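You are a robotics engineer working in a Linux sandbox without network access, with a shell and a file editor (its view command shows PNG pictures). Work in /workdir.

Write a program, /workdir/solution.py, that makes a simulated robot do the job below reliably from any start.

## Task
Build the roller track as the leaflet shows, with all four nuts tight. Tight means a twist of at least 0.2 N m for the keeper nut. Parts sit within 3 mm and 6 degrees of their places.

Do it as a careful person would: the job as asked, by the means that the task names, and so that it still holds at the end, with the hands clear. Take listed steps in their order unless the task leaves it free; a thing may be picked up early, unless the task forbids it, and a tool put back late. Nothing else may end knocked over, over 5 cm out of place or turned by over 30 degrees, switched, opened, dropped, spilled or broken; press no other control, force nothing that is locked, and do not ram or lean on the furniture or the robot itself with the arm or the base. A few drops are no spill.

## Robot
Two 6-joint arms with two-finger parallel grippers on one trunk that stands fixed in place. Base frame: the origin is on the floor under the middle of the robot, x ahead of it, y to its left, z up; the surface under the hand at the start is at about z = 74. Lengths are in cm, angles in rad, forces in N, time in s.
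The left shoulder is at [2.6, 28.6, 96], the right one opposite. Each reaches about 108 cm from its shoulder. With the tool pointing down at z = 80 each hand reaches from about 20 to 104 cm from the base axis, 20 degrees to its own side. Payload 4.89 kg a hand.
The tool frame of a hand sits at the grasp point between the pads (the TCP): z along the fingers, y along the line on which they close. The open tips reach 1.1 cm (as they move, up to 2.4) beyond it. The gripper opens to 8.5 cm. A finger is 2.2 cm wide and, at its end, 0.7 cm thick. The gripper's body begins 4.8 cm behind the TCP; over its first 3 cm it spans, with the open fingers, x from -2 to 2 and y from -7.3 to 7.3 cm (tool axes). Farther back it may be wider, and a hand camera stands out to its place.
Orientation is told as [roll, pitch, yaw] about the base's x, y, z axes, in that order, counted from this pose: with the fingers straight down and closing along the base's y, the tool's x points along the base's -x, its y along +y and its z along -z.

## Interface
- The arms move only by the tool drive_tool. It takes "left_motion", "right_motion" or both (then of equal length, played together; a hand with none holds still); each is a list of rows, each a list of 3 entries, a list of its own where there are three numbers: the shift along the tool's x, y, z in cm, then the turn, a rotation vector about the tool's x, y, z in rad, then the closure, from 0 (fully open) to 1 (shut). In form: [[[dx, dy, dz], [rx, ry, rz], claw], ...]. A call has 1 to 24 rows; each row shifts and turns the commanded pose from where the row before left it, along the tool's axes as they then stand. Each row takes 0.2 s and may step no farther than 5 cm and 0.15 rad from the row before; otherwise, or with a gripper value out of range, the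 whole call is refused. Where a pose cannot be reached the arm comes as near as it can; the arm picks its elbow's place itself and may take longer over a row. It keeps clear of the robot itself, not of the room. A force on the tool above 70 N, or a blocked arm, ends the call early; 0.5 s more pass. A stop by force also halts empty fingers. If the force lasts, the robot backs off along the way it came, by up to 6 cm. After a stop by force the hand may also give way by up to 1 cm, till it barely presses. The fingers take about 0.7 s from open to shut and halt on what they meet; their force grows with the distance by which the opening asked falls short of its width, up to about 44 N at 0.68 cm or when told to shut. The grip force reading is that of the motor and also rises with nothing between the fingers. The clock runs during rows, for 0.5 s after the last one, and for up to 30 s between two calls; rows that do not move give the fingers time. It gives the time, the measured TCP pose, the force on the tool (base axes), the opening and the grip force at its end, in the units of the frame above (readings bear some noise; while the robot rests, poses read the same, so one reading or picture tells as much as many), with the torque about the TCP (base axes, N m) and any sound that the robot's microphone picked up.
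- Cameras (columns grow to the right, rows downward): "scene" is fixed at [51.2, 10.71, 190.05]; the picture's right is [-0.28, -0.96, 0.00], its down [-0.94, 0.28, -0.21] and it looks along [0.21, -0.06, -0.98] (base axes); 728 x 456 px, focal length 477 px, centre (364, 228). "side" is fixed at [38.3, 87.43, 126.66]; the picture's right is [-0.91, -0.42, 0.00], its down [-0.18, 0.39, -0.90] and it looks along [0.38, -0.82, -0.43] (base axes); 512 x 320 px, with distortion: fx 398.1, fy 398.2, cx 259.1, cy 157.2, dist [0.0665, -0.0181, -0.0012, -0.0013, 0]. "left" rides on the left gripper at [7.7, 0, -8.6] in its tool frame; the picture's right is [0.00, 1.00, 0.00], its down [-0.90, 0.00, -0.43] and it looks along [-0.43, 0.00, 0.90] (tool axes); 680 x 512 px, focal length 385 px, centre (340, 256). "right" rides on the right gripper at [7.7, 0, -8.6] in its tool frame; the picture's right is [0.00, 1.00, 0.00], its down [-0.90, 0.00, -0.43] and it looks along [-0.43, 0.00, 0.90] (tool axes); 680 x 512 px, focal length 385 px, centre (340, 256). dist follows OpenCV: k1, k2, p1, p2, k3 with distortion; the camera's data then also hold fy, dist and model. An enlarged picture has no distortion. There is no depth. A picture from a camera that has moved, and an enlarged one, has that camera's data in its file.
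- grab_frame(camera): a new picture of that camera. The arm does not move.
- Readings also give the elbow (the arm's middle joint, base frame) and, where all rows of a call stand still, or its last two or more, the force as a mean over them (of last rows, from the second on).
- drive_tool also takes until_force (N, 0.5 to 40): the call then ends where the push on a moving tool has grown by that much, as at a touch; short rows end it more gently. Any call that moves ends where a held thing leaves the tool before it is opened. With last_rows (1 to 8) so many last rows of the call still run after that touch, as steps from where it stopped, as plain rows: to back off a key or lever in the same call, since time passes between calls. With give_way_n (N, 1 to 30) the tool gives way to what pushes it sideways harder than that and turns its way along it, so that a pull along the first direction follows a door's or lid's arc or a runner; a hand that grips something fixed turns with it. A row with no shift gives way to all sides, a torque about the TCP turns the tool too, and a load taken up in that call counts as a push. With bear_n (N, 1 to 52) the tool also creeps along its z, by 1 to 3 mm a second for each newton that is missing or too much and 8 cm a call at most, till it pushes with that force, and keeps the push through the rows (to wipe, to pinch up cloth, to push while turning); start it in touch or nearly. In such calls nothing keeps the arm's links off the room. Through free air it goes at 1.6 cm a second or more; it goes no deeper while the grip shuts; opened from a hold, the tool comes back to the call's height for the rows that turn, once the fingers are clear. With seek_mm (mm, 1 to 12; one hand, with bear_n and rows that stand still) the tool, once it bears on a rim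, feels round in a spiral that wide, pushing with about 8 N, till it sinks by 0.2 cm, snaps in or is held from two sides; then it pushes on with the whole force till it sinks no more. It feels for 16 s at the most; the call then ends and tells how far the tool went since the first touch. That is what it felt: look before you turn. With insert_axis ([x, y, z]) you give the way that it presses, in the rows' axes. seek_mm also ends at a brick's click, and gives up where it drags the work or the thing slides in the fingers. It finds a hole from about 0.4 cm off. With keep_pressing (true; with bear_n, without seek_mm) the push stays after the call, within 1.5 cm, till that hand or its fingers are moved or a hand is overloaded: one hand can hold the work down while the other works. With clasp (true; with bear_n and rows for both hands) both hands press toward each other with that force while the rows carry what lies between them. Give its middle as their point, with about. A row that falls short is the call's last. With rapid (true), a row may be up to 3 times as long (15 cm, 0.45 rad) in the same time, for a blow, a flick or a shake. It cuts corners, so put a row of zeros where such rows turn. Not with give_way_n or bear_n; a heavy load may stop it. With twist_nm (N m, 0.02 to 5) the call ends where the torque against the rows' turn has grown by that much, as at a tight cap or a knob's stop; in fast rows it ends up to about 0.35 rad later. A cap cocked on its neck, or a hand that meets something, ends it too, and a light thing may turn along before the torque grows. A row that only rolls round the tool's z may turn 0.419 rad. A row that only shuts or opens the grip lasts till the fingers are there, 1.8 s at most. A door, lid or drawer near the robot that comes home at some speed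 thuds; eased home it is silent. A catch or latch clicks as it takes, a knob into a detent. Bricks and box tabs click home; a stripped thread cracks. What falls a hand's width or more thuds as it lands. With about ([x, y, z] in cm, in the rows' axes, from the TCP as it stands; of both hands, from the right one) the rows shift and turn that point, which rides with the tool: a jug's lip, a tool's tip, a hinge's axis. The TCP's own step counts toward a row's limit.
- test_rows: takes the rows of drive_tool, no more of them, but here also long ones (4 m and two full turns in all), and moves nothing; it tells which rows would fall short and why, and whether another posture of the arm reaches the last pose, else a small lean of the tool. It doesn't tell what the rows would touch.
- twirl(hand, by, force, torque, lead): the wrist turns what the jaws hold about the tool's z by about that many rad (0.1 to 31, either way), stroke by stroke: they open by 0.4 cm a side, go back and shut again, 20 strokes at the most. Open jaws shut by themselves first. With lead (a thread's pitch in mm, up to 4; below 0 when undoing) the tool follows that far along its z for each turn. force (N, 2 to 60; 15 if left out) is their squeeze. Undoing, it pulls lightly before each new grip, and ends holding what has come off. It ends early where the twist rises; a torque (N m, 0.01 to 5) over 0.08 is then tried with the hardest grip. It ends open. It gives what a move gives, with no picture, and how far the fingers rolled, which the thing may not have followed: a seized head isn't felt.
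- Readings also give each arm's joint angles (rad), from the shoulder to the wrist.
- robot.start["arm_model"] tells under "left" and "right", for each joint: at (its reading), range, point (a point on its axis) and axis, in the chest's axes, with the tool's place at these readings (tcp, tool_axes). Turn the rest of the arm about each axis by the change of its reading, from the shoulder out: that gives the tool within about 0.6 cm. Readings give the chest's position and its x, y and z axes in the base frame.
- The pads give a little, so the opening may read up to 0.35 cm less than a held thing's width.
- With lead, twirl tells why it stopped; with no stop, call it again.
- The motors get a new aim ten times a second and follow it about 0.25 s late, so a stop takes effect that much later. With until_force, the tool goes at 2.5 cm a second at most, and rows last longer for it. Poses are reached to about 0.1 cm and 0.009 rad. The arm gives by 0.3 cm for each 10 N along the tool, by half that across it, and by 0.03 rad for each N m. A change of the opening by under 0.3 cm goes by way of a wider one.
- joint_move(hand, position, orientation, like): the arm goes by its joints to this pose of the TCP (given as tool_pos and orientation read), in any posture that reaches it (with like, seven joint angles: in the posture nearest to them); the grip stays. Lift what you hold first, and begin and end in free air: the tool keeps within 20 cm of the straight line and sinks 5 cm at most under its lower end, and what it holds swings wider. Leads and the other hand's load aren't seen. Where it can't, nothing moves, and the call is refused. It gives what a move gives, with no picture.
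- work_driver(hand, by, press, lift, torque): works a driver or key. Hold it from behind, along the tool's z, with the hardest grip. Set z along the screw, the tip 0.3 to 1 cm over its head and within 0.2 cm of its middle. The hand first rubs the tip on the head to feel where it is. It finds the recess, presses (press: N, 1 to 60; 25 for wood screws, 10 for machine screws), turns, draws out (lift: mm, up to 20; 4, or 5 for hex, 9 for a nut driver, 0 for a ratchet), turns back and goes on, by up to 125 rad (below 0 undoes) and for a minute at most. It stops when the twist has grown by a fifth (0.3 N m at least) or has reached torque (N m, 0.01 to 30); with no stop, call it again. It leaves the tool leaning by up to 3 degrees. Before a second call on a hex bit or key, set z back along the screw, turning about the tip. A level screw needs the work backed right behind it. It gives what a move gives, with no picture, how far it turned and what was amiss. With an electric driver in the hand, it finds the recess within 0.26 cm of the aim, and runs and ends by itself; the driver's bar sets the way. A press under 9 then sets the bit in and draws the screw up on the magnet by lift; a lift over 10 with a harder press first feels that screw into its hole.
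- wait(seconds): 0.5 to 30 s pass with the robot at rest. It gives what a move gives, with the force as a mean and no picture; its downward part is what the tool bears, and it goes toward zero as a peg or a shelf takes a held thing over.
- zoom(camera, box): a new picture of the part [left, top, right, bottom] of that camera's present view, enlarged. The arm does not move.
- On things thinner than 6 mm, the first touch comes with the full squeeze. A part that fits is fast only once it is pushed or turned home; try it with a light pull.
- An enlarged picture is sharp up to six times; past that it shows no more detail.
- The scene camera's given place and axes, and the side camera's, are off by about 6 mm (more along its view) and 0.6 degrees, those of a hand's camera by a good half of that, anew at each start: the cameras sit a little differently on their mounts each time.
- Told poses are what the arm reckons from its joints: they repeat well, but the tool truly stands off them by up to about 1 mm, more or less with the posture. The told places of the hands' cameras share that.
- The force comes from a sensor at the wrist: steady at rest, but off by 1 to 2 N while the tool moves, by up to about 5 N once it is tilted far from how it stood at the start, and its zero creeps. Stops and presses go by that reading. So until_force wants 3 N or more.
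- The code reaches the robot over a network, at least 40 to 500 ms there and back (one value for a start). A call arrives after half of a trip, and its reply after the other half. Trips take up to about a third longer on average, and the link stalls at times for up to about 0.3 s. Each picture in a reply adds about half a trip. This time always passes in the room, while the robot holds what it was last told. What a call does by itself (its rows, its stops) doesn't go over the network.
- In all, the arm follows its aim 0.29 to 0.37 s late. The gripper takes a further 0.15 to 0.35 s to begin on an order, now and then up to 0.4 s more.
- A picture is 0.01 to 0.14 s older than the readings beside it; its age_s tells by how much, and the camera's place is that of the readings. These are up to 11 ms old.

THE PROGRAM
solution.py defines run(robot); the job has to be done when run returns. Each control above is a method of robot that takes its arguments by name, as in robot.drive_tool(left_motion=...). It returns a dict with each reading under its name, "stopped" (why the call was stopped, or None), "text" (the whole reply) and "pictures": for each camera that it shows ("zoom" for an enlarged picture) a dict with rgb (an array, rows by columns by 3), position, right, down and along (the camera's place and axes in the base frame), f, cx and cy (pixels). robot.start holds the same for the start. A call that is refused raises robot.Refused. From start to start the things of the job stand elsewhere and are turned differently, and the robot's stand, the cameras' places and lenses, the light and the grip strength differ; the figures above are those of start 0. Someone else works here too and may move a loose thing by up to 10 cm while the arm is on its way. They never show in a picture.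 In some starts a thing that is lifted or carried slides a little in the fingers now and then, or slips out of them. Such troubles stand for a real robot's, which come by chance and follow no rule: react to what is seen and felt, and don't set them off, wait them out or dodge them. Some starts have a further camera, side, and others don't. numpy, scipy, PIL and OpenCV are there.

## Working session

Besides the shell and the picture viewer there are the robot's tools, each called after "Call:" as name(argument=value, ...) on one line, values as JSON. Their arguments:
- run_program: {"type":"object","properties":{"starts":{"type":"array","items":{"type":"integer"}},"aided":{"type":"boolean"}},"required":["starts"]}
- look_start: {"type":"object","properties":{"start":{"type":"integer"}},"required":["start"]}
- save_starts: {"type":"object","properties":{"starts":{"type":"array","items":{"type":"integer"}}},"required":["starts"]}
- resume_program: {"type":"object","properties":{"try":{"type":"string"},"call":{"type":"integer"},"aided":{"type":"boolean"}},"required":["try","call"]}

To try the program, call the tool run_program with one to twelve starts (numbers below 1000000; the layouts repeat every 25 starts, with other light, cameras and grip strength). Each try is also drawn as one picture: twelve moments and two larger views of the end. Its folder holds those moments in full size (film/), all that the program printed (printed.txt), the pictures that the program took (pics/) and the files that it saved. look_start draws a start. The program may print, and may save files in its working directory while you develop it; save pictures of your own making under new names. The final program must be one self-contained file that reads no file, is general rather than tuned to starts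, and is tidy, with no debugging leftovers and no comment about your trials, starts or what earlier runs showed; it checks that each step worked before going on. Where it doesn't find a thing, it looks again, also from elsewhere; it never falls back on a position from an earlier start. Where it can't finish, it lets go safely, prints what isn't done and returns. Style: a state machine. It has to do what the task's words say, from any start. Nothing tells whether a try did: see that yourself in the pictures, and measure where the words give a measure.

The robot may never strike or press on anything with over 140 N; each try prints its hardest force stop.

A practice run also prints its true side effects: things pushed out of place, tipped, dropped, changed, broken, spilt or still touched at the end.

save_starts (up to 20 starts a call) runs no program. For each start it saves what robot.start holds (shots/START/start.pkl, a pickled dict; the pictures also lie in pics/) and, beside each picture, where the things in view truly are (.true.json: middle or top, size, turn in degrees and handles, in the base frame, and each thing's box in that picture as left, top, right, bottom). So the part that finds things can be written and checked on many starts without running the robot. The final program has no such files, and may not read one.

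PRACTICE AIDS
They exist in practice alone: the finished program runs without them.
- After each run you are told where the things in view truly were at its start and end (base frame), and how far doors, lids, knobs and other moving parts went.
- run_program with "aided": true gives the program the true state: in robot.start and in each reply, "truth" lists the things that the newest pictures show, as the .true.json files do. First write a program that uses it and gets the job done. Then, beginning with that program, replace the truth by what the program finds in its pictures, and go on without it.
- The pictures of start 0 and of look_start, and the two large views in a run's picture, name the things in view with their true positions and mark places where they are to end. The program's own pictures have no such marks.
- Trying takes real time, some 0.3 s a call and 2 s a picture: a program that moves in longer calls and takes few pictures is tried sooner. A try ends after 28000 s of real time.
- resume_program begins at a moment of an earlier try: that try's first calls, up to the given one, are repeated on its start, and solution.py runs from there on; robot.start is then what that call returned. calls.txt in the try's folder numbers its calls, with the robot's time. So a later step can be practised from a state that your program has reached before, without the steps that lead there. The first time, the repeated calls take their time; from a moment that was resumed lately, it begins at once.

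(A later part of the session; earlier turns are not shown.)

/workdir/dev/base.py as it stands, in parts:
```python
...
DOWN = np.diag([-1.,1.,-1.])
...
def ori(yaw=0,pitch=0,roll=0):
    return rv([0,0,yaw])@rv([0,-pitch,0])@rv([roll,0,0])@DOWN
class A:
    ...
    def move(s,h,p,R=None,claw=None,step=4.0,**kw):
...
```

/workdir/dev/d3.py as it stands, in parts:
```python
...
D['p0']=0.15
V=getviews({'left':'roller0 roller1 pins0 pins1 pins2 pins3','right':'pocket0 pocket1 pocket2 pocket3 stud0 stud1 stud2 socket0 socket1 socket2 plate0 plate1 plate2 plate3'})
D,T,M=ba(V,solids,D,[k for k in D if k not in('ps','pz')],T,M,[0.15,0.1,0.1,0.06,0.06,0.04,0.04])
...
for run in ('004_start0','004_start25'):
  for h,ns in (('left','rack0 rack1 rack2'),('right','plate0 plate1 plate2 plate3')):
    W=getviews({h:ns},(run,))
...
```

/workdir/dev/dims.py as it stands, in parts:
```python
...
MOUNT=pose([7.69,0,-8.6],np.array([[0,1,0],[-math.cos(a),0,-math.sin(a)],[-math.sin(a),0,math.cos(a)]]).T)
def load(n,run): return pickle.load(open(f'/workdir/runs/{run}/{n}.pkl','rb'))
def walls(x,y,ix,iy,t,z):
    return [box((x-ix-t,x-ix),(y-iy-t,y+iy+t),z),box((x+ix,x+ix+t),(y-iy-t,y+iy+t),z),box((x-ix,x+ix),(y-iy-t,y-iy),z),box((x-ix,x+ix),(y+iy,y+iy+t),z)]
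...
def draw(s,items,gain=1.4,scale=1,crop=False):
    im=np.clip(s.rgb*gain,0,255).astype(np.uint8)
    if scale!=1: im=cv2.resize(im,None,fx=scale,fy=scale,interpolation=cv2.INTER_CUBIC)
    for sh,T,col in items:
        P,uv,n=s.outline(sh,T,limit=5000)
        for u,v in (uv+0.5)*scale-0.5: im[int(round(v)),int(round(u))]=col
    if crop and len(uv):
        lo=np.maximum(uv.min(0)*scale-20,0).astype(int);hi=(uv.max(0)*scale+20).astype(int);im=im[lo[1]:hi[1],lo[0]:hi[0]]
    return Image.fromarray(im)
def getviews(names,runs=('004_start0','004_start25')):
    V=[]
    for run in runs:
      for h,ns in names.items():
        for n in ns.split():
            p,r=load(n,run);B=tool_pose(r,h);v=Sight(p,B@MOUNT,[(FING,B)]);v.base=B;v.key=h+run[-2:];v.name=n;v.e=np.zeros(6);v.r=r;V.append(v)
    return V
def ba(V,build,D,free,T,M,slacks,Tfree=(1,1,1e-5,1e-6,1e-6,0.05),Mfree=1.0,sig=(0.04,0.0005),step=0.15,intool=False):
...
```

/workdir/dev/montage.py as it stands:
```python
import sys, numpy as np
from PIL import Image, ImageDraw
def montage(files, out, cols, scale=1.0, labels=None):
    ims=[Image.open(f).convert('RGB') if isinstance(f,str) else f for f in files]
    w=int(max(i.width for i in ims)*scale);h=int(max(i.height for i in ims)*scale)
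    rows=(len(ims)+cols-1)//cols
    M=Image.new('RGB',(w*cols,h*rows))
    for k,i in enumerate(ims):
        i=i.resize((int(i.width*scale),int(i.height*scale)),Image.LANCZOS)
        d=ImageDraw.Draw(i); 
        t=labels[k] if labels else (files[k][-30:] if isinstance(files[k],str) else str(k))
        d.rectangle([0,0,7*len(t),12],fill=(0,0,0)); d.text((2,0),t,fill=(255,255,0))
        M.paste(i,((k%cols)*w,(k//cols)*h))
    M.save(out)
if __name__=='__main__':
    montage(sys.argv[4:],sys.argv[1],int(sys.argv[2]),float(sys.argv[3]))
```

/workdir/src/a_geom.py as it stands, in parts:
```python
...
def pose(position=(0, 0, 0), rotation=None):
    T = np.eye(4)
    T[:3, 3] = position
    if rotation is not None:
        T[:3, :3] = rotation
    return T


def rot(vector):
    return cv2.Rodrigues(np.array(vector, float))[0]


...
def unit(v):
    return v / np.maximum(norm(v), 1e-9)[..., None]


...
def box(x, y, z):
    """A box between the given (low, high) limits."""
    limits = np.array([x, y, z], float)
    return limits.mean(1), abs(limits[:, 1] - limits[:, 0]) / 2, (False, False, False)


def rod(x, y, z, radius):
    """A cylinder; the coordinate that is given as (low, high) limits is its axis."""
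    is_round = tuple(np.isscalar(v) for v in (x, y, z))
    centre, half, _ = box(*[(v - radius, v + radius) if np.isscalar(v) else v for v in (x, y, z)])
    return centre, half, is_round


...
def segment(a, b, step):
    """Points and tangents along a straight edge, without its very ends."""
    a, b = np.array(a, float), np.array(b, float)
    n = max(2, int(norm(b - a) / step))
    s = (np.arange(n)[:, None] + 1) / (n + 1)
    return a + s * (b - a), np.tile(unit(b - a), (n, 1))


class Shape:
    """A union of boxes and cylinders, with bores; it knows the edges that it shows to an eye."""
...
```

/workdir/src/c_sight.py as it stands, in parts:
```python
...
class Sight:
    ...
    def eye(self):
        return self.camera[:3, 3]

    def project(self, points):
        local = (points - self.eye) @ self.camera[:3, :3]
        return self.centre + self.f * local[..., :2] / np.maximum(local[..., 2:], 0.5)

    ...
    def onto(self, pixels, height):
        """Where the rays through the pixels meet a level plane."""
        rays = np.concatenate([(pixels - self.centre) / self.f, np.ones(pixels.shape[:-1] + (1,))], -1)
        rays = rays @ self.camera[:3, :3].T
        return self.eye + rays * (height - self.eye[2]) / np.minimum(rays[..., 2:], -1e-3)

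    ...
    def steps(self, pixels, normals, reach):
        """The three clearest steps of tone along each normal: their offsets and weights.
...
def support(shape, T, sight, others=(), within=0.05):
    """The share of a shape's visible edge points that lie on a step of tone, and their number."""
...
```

View /workdir/dev/m1.png

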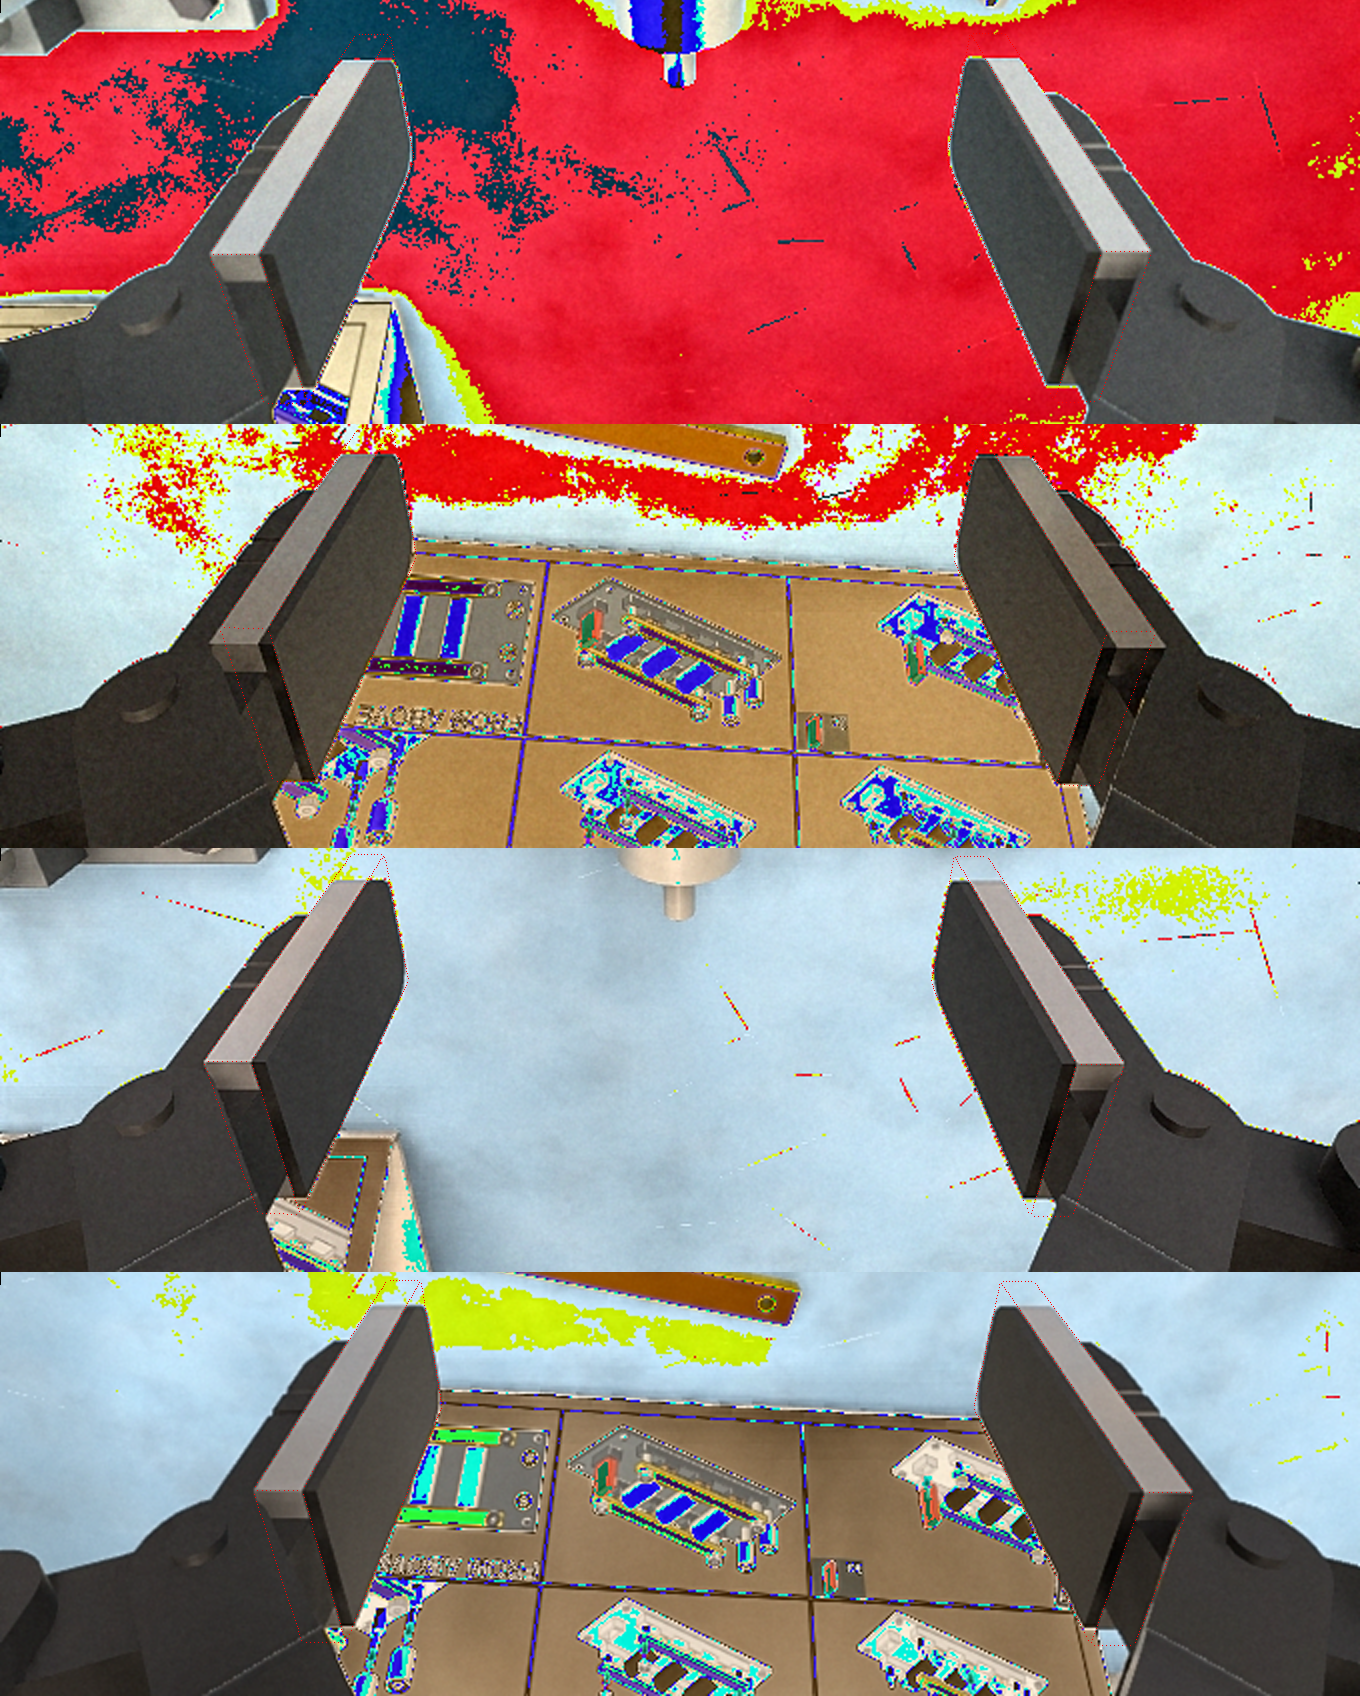

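```bash
cd /workdir/dev && sed -i 's/np.clip(s.rgb\*gain,0,255)/np.clip(s.rgb*float(gain),0,255)/' dims.py && cat > d4.py <<'EOF'
from dims import *
D,T,M=pickle.load(open('d3.pkl','rb'))
V=getviews({'left':'rack0 rack1 rack2'})+getviews({'right':'plate0 plate1 plate2 plate3'})
for v in V: v.camera=M[v.key]@MOUNT; v.blockers=[]
v=V[0]
def back(px,axis,val):
    p=(np.array(px)+[0,600]+0.5)/2-0.5
    r=v.camera[:3,:3]@np.r_[(p-v.centre)/v.f,1]; return v.eye+r*(val-v.eye[axis])/r[axis]
for n,px,ax,val in [('ti',(985,58),0,1.1),('to',(1017,58),0,1.1),('ri',(1101,251),0,1.1),('ro',(1149,251),0,1.1),('a',(966,58),1,4.27),('a2',(961,66),1,4.27),('b',(950,145),1,4.27),('b2',(953,160),1,4.27),('c',(1048,385),1,4.27),('d',(1082,251),1,4.27),('e',(1063,385),1,4.27)]:
    print(n,back(px,ax,val))
L={'in':([1.1,4.45,0.6],[1.1,4.45,-2.5],Y),'out':([1.1,4.95,0.6],[1.1,4.95,-2.5],Y),'tip':([1.1,4.3,0.85],[1.1,4.9,0.85],Z),
   'front':([0.6,4.27,1.1],[-0.7,4.27,1.1],Z),'far':([-1.1,4.27,0.5],[-1.1,4.27,-2.3],X),'rear':([1.1,4.3,-2.65],[1.1,4.9,-2.65],Z)}
for n,(a,b,d) in L.items():
    out=[]
    for key in sorted(M):
      for s in(1,-1):
        m=np.array([1,s,1]);P,t=segment(np.array(a)*m,np.array(b)*m,0.05);res=[]
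        for v in V:
            if v.key!=key: continue
            uv=v.project(P);al=unit(v.project(P+0.01*t)-uv);nn=al[:,::-1]*(-1,1)
            k=((v.project(P+0.01*d*m)-uv)*nn).sum(1)/0.01
            o,w=v.steps(uv,nn,4);res+=list((o[:,0]/k)[w[:,0]>0.2])
        out.append((np.median(res),np.subtract(*np.percentile(res,[75,25])),len(res)) if res else (0,0,0))
    print(n,np.array(out)[:,0],np.array(out)[:,1],np.array(out)[:,2])
EOF
python d4.py
```

```text
ti [1.1   4.388 0.791]
to [1.1   4.848 0.789]
ri [ 1.1    4.385 -2.588]
ro [ 1.1    4.885 -2.589]
a [0.849 4.27  1.139]
a2 [0.615 4.27  1.258]
b [-0.817  4.27   1.128]
b2 [-0.938  4.27   0.925]
c [-1.08   4.27  -2.581]
d [ 0.969  4.27  -2.473]
e [-0.734  4.27  -2.809]
in [-0.071 -0.067 -0.061 -0.033 -0.032 -0.049 -0.045 -0.038] [0.002 0.002 0.003 0.002 0.002 0.003 0.003 0.002] [186. 186. 186. 186. 248. 248. 248. 248.]
out [-0.063 -0.062 -0.041 -0.013 -0.016 -0.034 -0.038 -0.029] [0.004 0.004 0.005 0.004 0.003 0.005 0.004 0.003] [186. 186. 186. 186. 248. 247. 248. 247.]
tip [-0.045 -0.079 -0.047 -0.053 -0.035 -0.058 -0.075 -0.079] [0.032 0.003 0.008 0.01  0.026 0.043 0.005 0.005] [36. 36. 36. 36. 47. 48. 48. 48.]
front [0.135 0.097 0.084 0.007 0.048 0.082 0.054 0.031] [0.011 0.009 0.01  0.007 0.009 0.019 0.01  0.012] [ 75.  71.  75.  71. 100. 100. 100. 100.]
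far [-0.068 -0.063 -0.022  0.036  0.024 -0.021 -0.024 -0.004] [0.006 0.007 0.008 0.012 0.017 0.012 0.01  0.01 ] [165. 165. 165. 165. 220. 220. 220. 220.]
rear [0.051 0.04  0.052 0.057 0.063 0.054 0.023 0.025] [0.001 0.002 0.004 0.006 0.003 0.012 0.001 0.001] [36. 36. 36. 35. 48. 40. 48. 48.]
```

```bash
cd /workdir/dev && cat > d5.py <<'EOF'
from dims import *
_,_,M0=pickle.load(open('d3.pkl','rb'))
def G(d): return type('g',(),d)
def yaw(p,a): return pose(p,rot([0,0,math.radians(a)]))
def go(name,views,build,D,T,free=None,Tfree=(1,1,1e-5,1e-6,1e-6,0.05),runs=('004_start0','004_start25'),sl=[0.4,0.3,0.25,0.2,0.15,0.1,0.06,0.04,0.04]):
    V=getviews(views,runs)
    for v in V: v.camera=v.base@M0[v.key]@MOUNT
    D,T,M=ba(V,build,D,free or list(D),T,M0,sl,Tfree=Tfree,Mfree=1e-5,step=0.08,sig=(0.02,0.0002))
    sh=Shape(build(D),0.05)
    print(name,[float(np.round(support(sh,T,v)[0],2)) for v in V])
    return [draw(v,[(sh,T,(255,0,0))],1.2) for v in V[:3]]
ims=[]
v=getviews({'left':'rack0'})[0]; v.camera=v.base@M0[v.key]@MOUNT
for px,z in (((146,136),75.6),((466,135),75.6),((168,255),75.6),((180,155),74.8),((203,155),74.8),((205,138),75.2),((217,157),75.2),((395,137),75.2)):
    print(v.onto(np.array(px)/0.9,z)-[85,0,74])
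def rack(d):
    g=G(d); S=[]
    for s in(-1,1):
        x=(s*g.x-g.w,s*g.x+g.w)
        S+=[box(x,(-g.l,g.l),(0,g.h)),box((-g.x+g.w,g.x-g.w),(s*g.c-g.cw,s*g.c+g.cw),(0,g.ch))]
        for t in(-1,1): S+=[box(x,(t*g.l,t*g.e),(g.h,g.eh)),box(x,(t*g.b-g.bw,t*g.b+g.bw),(g.h,g.bh))]
    return S
ims+=go('rack',{'left':'rack0 rack1 rack2'},rack,dict(x=3.4,w=0.6,l=9.8,h=0.8,c=7.5,cw=0.75,ch=0.6,e=9.1,eh=1.6,b=6,bw=0.35,bh=1.2),yaw([86.5,32.9,74],0))
def holder(d):
    g=G(d); return walls(0,0,g.ix,g.iy,g.t,(0,g.h))
v=getviews({'right':'holder0'})[0]; v.camera=v.base@M0[v.key]@MOUNT
for px in ((96,94),(234,94),(123,278),(234,278)): print(v.onto(np.array(px)/0.7,76)-[85,0,74])
ims+=go('holder',{'right':'holder0 holder1'},holder,dict(ix=2.1,iy=0.9,t=0.8,h=2),yaw([93,-27,74],0))
def roller(d):
    g=G(d); return [rod(0,(-g.h,g.h),g.z,g.r),rod(0,(-g.l,g.l),g.z,g.a)]
go('roller',{'left':'roller0 roller1 roller2'},roller,dict(h=5,l=7.2,r=1.9,a=0.5,z=1.9),yaw([73.1,14.2,74],168),runs=('004_start0',),sl=[0.2,0.1,0.06,0.04])
def guide(d):
    g=G(d); return [rod(0,0,(g.f,g.h),g.r),rod(0,0,(g.h,g.h+0.001),g.b)]
go('guide',{'left':'guide0 guide1 guide2'},guide,dict(f=0,h=4,r=1.4,b=0.55),yaw([70.6,26.15,74],0),sl=[0.2,0.1,0.06,0.04])
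go('nut',{'right':'nut0 nut1 nut2'},guide,dict(f=0.3,h=1.5,r=1.25,b=0.45),yaw([84.4,-23.2,74],0),sl=[0.2,0.1,0.06,0.04])
def block(d):
    g=G(d); return [box((-g.x,g.x),(-g.y,g.y),(g.b,g.f)),box((-g.x,-g.s),(-g.y,g.y),(g.f,g.z)),box((g.s,g.x),(-g.y,g.y),(g.f,g.z))]
go('block',{'right':'block0 block1 block2'},block,dict(b=0,x=1.3,y=0.8,z=2.2,f=1.2,s=0.7),yaw([70.7,-38.3,74],-17),sl=[0.2,0.1,0.06,0.04])
def stop(d):
    g=G(d); return [box((-g.x,g.x),(-g.y,g.y),(g.b,g.z))]
go('stop',{'right':'stop0 stop1'},stop,dict(b=0,x=0.8,y=2,z=7.5),yaw([75.6,-29.2,74],-175),sl=[0.2,0.1,0.06,0.04])
def bar(d):
    g=G(d); return [box((-g.x,g.x),(-g.y,g.y),(g.b,g.z)),rod(12,0,(g.z,g.z+0.001),g.r)]
ims+=go('bar',{'right':'bar0 bar1'},bar,dict(b=0,x=13.5,y=1.1,z=1,r=0.45),yaw([66.7,-7.4,74],-62),sl=[0.3,0.2,0.1,0.06,0.04],Tfree=(1,1,1e-5,1e-6,1e-6,0.05))
montage(ims,'m1.png',3,0.9,['']*len(ims))
EOF
python d5.py
```

```text
[-2.7   23.592  1.6  ]
[-2.663 42.335  1.6  ]
[ 5.26  23.511  1.6  ]
[-1.396 25.119  0.8  ]
[-1.389 26.553  0.8  ]
[-2.497 26.925  1.2  ]
[-1.351 27.515  1.2  ]
[-2.499 38.296  1.2  ]
T [86.523 32.946 74.   ] [-0.     0.     0.036]
{'x': 3.516, 'w': 0.587, 'l': 9.703, 'h': 0.639, 'c': 7.592, 'cw': 0.676, 'ch': 0.079, 'e': 8.918, 'eh': 1.094, 'b': 5.788, 'bw': 0.379, 'bh': 1.105}
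rack [0.79, 0.84, 0.81, 0.79, 0.82, 0.82]
[  5.485 -29.577   2.   ]
[  5.483 -26.24    2.   ]
[ 11.196 -29.603   2.   ]
[ 11.189 -26.277   2.   ]
T [ 93.439 -27.042  74.   ] [ 0.    -0.     0.045]
{'ix': 1.992, 'iy': 0.787, 't': 1.046, 'h': 1.635}
holder [0.4, 0.46, 0.43, 0.45]
T [73.142 14.132 74.   ] [ -0.     -0.    167.837]
{'h': 4.935, 'l': 7.186, 'r': 1.919, 'a': 0.505, 'z': 1.752}
roller [0.86, 0.72, 0.9]
T [70.629 26.149 74.   ] [-0.  0. -0.]
{'f': 0.055, 'h': 3.954, 'r': 1.399, 'b': 0.53}
guide [0.94, 0.97, 0.96, 0.99, 0.97, 1.0]
T [ 84.413 -23.212  74.   ] [ 0.  0. -0.]
{'f': 0.426, 'h': 1.528, 'r': 1.249, 'b': 0.433}
nut [0.97, 1.0, 1.0, 0.97, 0.99, 0.98]
T [ 70.723 -38.307  74.   ] [ -0.      0.    -17.156]
{'b': -0.015, 'x': 1.273, 'y': 0.784, 'z': 2.186, 'f': 1.07, 's': 0.699}
block [0.95, 0.82, 0.87, 0.92, 0.83, 0.85]
T [ 75.612 -29.195  74.   ] [   0.      -0.    -175.134]
{'b': 0.118, 'x': 0.773, 'y': 1.947, 'z': 7.448}
stop [0.94, 0.98, 0.96, 0.98]
T [66.738 -7.459 74.   ] [  0.     -0.    -62.026]
{'b': 0.004, 'x': 13.494, 'y': 1.095, 'z': 0.929, 'r': 0.471}
bar [1.0, 1.0, 1.0, 1.0]
```

View /workdir/dev/m1.png

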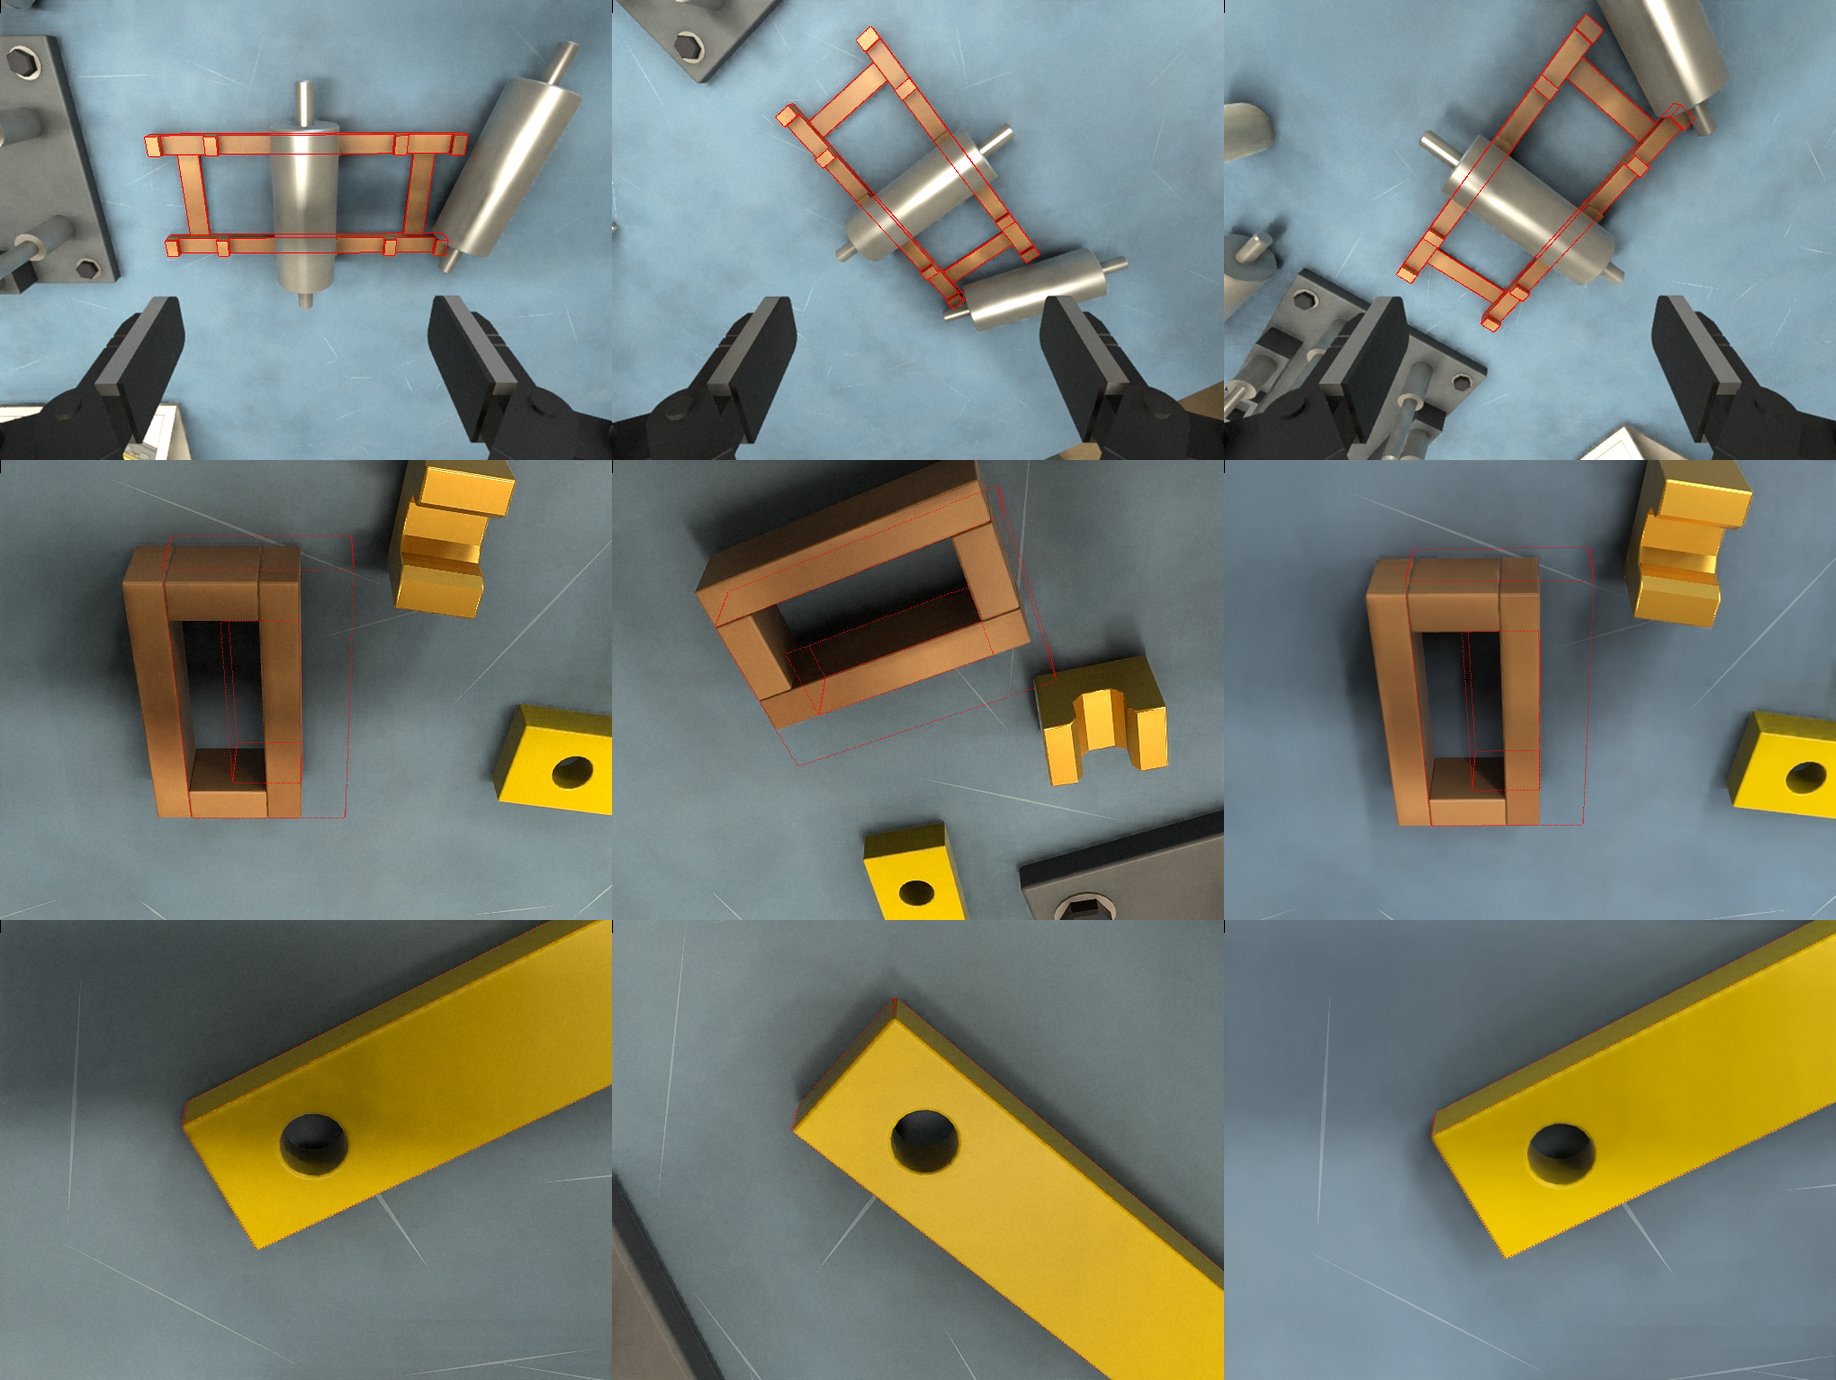

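```bash
cd /workdir && cat > dev/e3.py <<'EOF'
def run(robot):
    a=A(robot); h='right'
    def show(t):
        p,R=pose(a.r,h); print(t,p,np.round(Rot.from_matrix(R@DOWN.T).as_rotvec(),4),a.r[h+'_ft_force'],a.r[h+'_opening'],a.r['stopped'],a.r['clock'],'elbow',a.r[h+'_joint angles'][3])
    def step(d,w=(0,0,0),n=1,claw=0,**kw):
        a.r=robot.drive_tool(right_motion=[[list(d),list(w),claw]]*n,**kw); show(f'{d} {w} x{n} {kw}')
    a.move(h,[70,-15,92],ori())
    for i in range(3): step((0,0,0))
    for i in range(6): step((0.03,0,0))
    for i in range(6): step((-0.03,0,0))
    for i in range(4): step((0,0,0),(0,0.002,0))
    for i in range(4): step((0,0.1,0))
    for i in range(4): step((0,0,0.3))
    for i in range(4): step((0,0,-0.6))
    for i in range(6): step((0,0,1.0*(-1)**i))
    for i in range(6): step((0,0,3.0*(-1)**i))
    a.r=robot.wait(seconds=1); show('wait'); print(a.r['text'])
    a.move(h,[88,-10,88],ori())
    for i in range(12): step((-0.4,0.15,0))
    step((3,0,0))
    step((3,0,0))
    a.move(h,[62,-15,79],ori(),claw=1)
    step((0,0,0.5),n=10,claw=1,until_force=4); print(a.r['text'])
    step((0,0,0),n=3,claw=1); print(a.r['text'])
    step((0,0,-1),claw=1)
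    step((0,0,0.1),n=15,claw=1,until_force=4)
    step((0,0,0),n=3,claw=1)
    step((0,0,-0.4),claw=1)
    step((0,0,0),n=8,claw=1,bear_n=8); print(a.r['text'])
    step((0,0,0),n=3,claw=1)
    step((0,0,-0.4),claw=1)
    step((0,0,0),n=3,claw=1,bear_n=8,seek_mm=2); print(a.r['text'])
    step((0,0,-3),claw=1)
    for c in (0.9,0.8,0.7,0.68,0.66,0.6,0.4,0.2,0.1,0): step((0,0,0),claw=c)
EOF
cat dev/base.py dev/e3.py > solution.py
```

```text
(no output)
```

Call:
run_program(starts=[0])

```text
start 0: the program ran to its end; ended at 112 s after 82 calls; force stops 0; side effects: none; picture: runs/005_start0/film.png
truly, at the start (base frame, cm): bearing block middle [83.3, -38.3, 75.1], turned -164.0 degrees; bearing block middle [69.1, -29.4, 75.1], turned -44.0 degrees; bearing block middle [89.8, -23.5, 75.1], turned -9.0 degrees; bearing block middle [70.7, -38.3, 75.1], turned -17.0 degrees; bearing block middle [77.9, -46.4, 75.1], turned 50.0 degrees; bearing block middle [89.2, -36.6, 75.1], turned 63.0 degrees; track roller middle [73.1, 14.2, 75.9], turned 168.0 degrees; track roller middle [86.5, 32.9, 76.7], turned -90.0 degrees; track roller middle [84.5, 44.6, 75.9], turned -107.0 degrees; keeper bar middle [66.7, -7.4, 74.5], turned -62.0 degrees; guide roller middle [70.6, 26.2, 76.0], turned 70.0 degrees; keeper bar middle [97.4, -8.0, 74.5], turned -99.0 degrees; guide roller middle [62.6, 13.7, 76.0], turned 169.0 degrees; length stop middle [75.6, -29.2, 77.7], turned -175.0 degrees; keeper nut middle [80.3, -28.7, 74.8], turned -48.0 degrees; keeper nut middle [84.4, -23.2, 74.8], turned 75.0 degrees
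truly, at the end (base frame, cm): bearing block middle [83.3, -38.3, 75.1], turned -164.0 degrees; bearing block middle [69.1, -29.4, 75.1], turned -44.0 degrees; bearing block middle [89.8, -23.5, 75.1], turned -9.0 degrees; bearing block middle [70.7, -38.3, 75.1], turned -17.0 degrees; bearing block middle [77.9, -46.4, 75.1], turned 50.0 degrees; bearing block middle [89.2, -36.6, 75.1], turned 63.0 degrees; track roller middle [73.1, 14.2, 75.9], turned 168.0 degrees; track roller middle [86.5, 32.9, 76.7], turned -90.0 degrees; track roller middle [84.5, 44.6, 75.9], turned -107.0 degrees; keeper bar middle [66.7, -7.4, 74.5], turned -62.0 degrees; guide roller middle [70.6, 26.2, 76.0], turned 70.0 degrees; keeper bar middle [97.4, -8.0, 74.5], turned -99.0 degrees; guide roller middle [62.6, 13.7, 76.0], turned 169.0 degrees; length stop middle [75.6, -29.2, 77.7], turned -175.0 degrees; keeper nut middle [80.3, -28.7, 74.8], turned -48.0 degrees; keeper nut middle [84.4, -23.2, 74.8], turned 75.0 degrees
   ] [-2.4, -1.3, 10.0] 0.0 None 77.4 elbow 1.796
(0, 0, -0.4) (0, 0, 0) x1 {} [ 62.02 -15.06  76.37] [-0.005  0.     0.   ] [0.2, -0.1, 0.6] 0.0 None 78.3 elbow 1.796
(0, 0, 0) (0, 0, 0) x3 {'bear_n': 8, 'seek_mm': 2} [ 61.99 -15.12  76.36] [-0.005 -0.007  0.007] [4.2, 2.6, 7.8] 0.0 None 95.7 elbow 1.803
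clock: 95.7
left_tool_pos: [53.73, 15.96, 106.7]
left_orientation: [0.0, 0.0, 0.0]
left_ft_force: [0.4, 0.3, -0.1]
left_mean force: [-0.04, 0.19, 0.0]
left_torque: [-0.04, 0.06, 0.01]
left_opening: 8.53
left_grasp_force: 0.1
left_joint angles: [0.251, 0.099, 0.0, 1.662, 1.761, 1.571, 0.25]
left_elbow: [9.9, 40.31, 138.29]
right_tool_pos: [61.99, -15.12, 76.36]
right_orientation: [-0.005, -0.007, 0.007]
right_ft_force: [4.2, 2.6, 7.8]
right_mean force: [0.17, -0.52, 7.94]
right_torque: [0.1, 0.07, -0.05]
right_opening: 0.0
right_grasp_force: 33.2
right_joint angles: [0.232, 0.632, 0.0, 1.803, 2.44, 1.576, 0.225]
right_elbow: [30.18, -35.51, 130.28]
right joints allow a turn about the tool's z of: [2.793, -3.142]
the right tool went since the first touch: [-0.04, -0.06, 0.01]
chest position: [0.0, 0.01, 96.01]
chest axes: [[1.0, 0.0, 0.0001], [0.0, 1.0, -0.0001], [-0.0001, 0.0001, 1.0]]
(0, 0, -3) (0, 0, 0) x1 {} [ 61.81 -15.24  79.05] [-0.002  0.    -0.002] [-0.2, -0.4, -0.5] 0.0 None 96.7 elbow 1.798
(0, 0, 0) (0, 0, 0) x1 {} [ 61.82 -15.24  79.05] [-0.002  0.    -0.002] [0.1, -0.4, -0.6] 0.81 None 98.1 elbow 1.796
(0, 0, 0) (0, 0, 0) x1 {} [ 61.82 -15.24  79.05] [-0.002  0.    -0.002] [0.0, -0.1, -0.2] 1.67 None 99.4 elbow 1.796
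(0, 0, 0) (0, 0, 0) x1 {} [ 61.82 -15.24  79.05] [-0.002  0.    -0.002] [0.0, -0.6, -0.5] 2.59 None 100.8 elbow 1.796
(0, 0, 0) (0, 0, 0) x1 {} [ 61.82 -15.24  79.05] [-0.002  0.    -0.002] [0.0, 0.0, -0.3] 2.67 None 102.7 elbow 1.796
(0, 0, 0) (0, 0, 0) x1 {} [ 61.82 -15.24  79.06] [-0.002  0.    -0.002] [-0.3, -0.3, -0.8] 2.89 None 104.4 elbow 1.796
(0, 0, 0) (0, 0, 0) x1 {} [ 61.82 -15.24  79.06] [-0.002  0.    -0.002] [-0.1, -0.3, -0.5] 3.4 None 105.8 elbow 1.796
(0, 0, 0) (0, 0, 0) x1 {} [ 61.82 -15.24  79.06] [-0.002  0.    -0.002] [-0.1, 0.0, -0.6] 5.08 None 107.2 elbow 1.796
(0, 0, 0) (0, 0, 0) x1 {} [ 61.82 -15.24  79.06] [-0.002  0.    -0.002] [-0.1, 0.2, -0.8] 6.8 None 108.7 elbow 1.796
(0, 0, 0) (0, 0, 0) x1 {} [ 61.82 -15.24  79.06] [-0.002  0.    -0.002] [0.2, -0.4, -0.6] 7.67 None 110.1 elbow 1.796
(0, 0, 0) (0, 0, 0) x1 {} [ 61.82 -15.24  79.06] [-0.002  0.    -0.002] [0.1, -0.1, -0.4] 8.48 None 111.5 elbow 1.796
```

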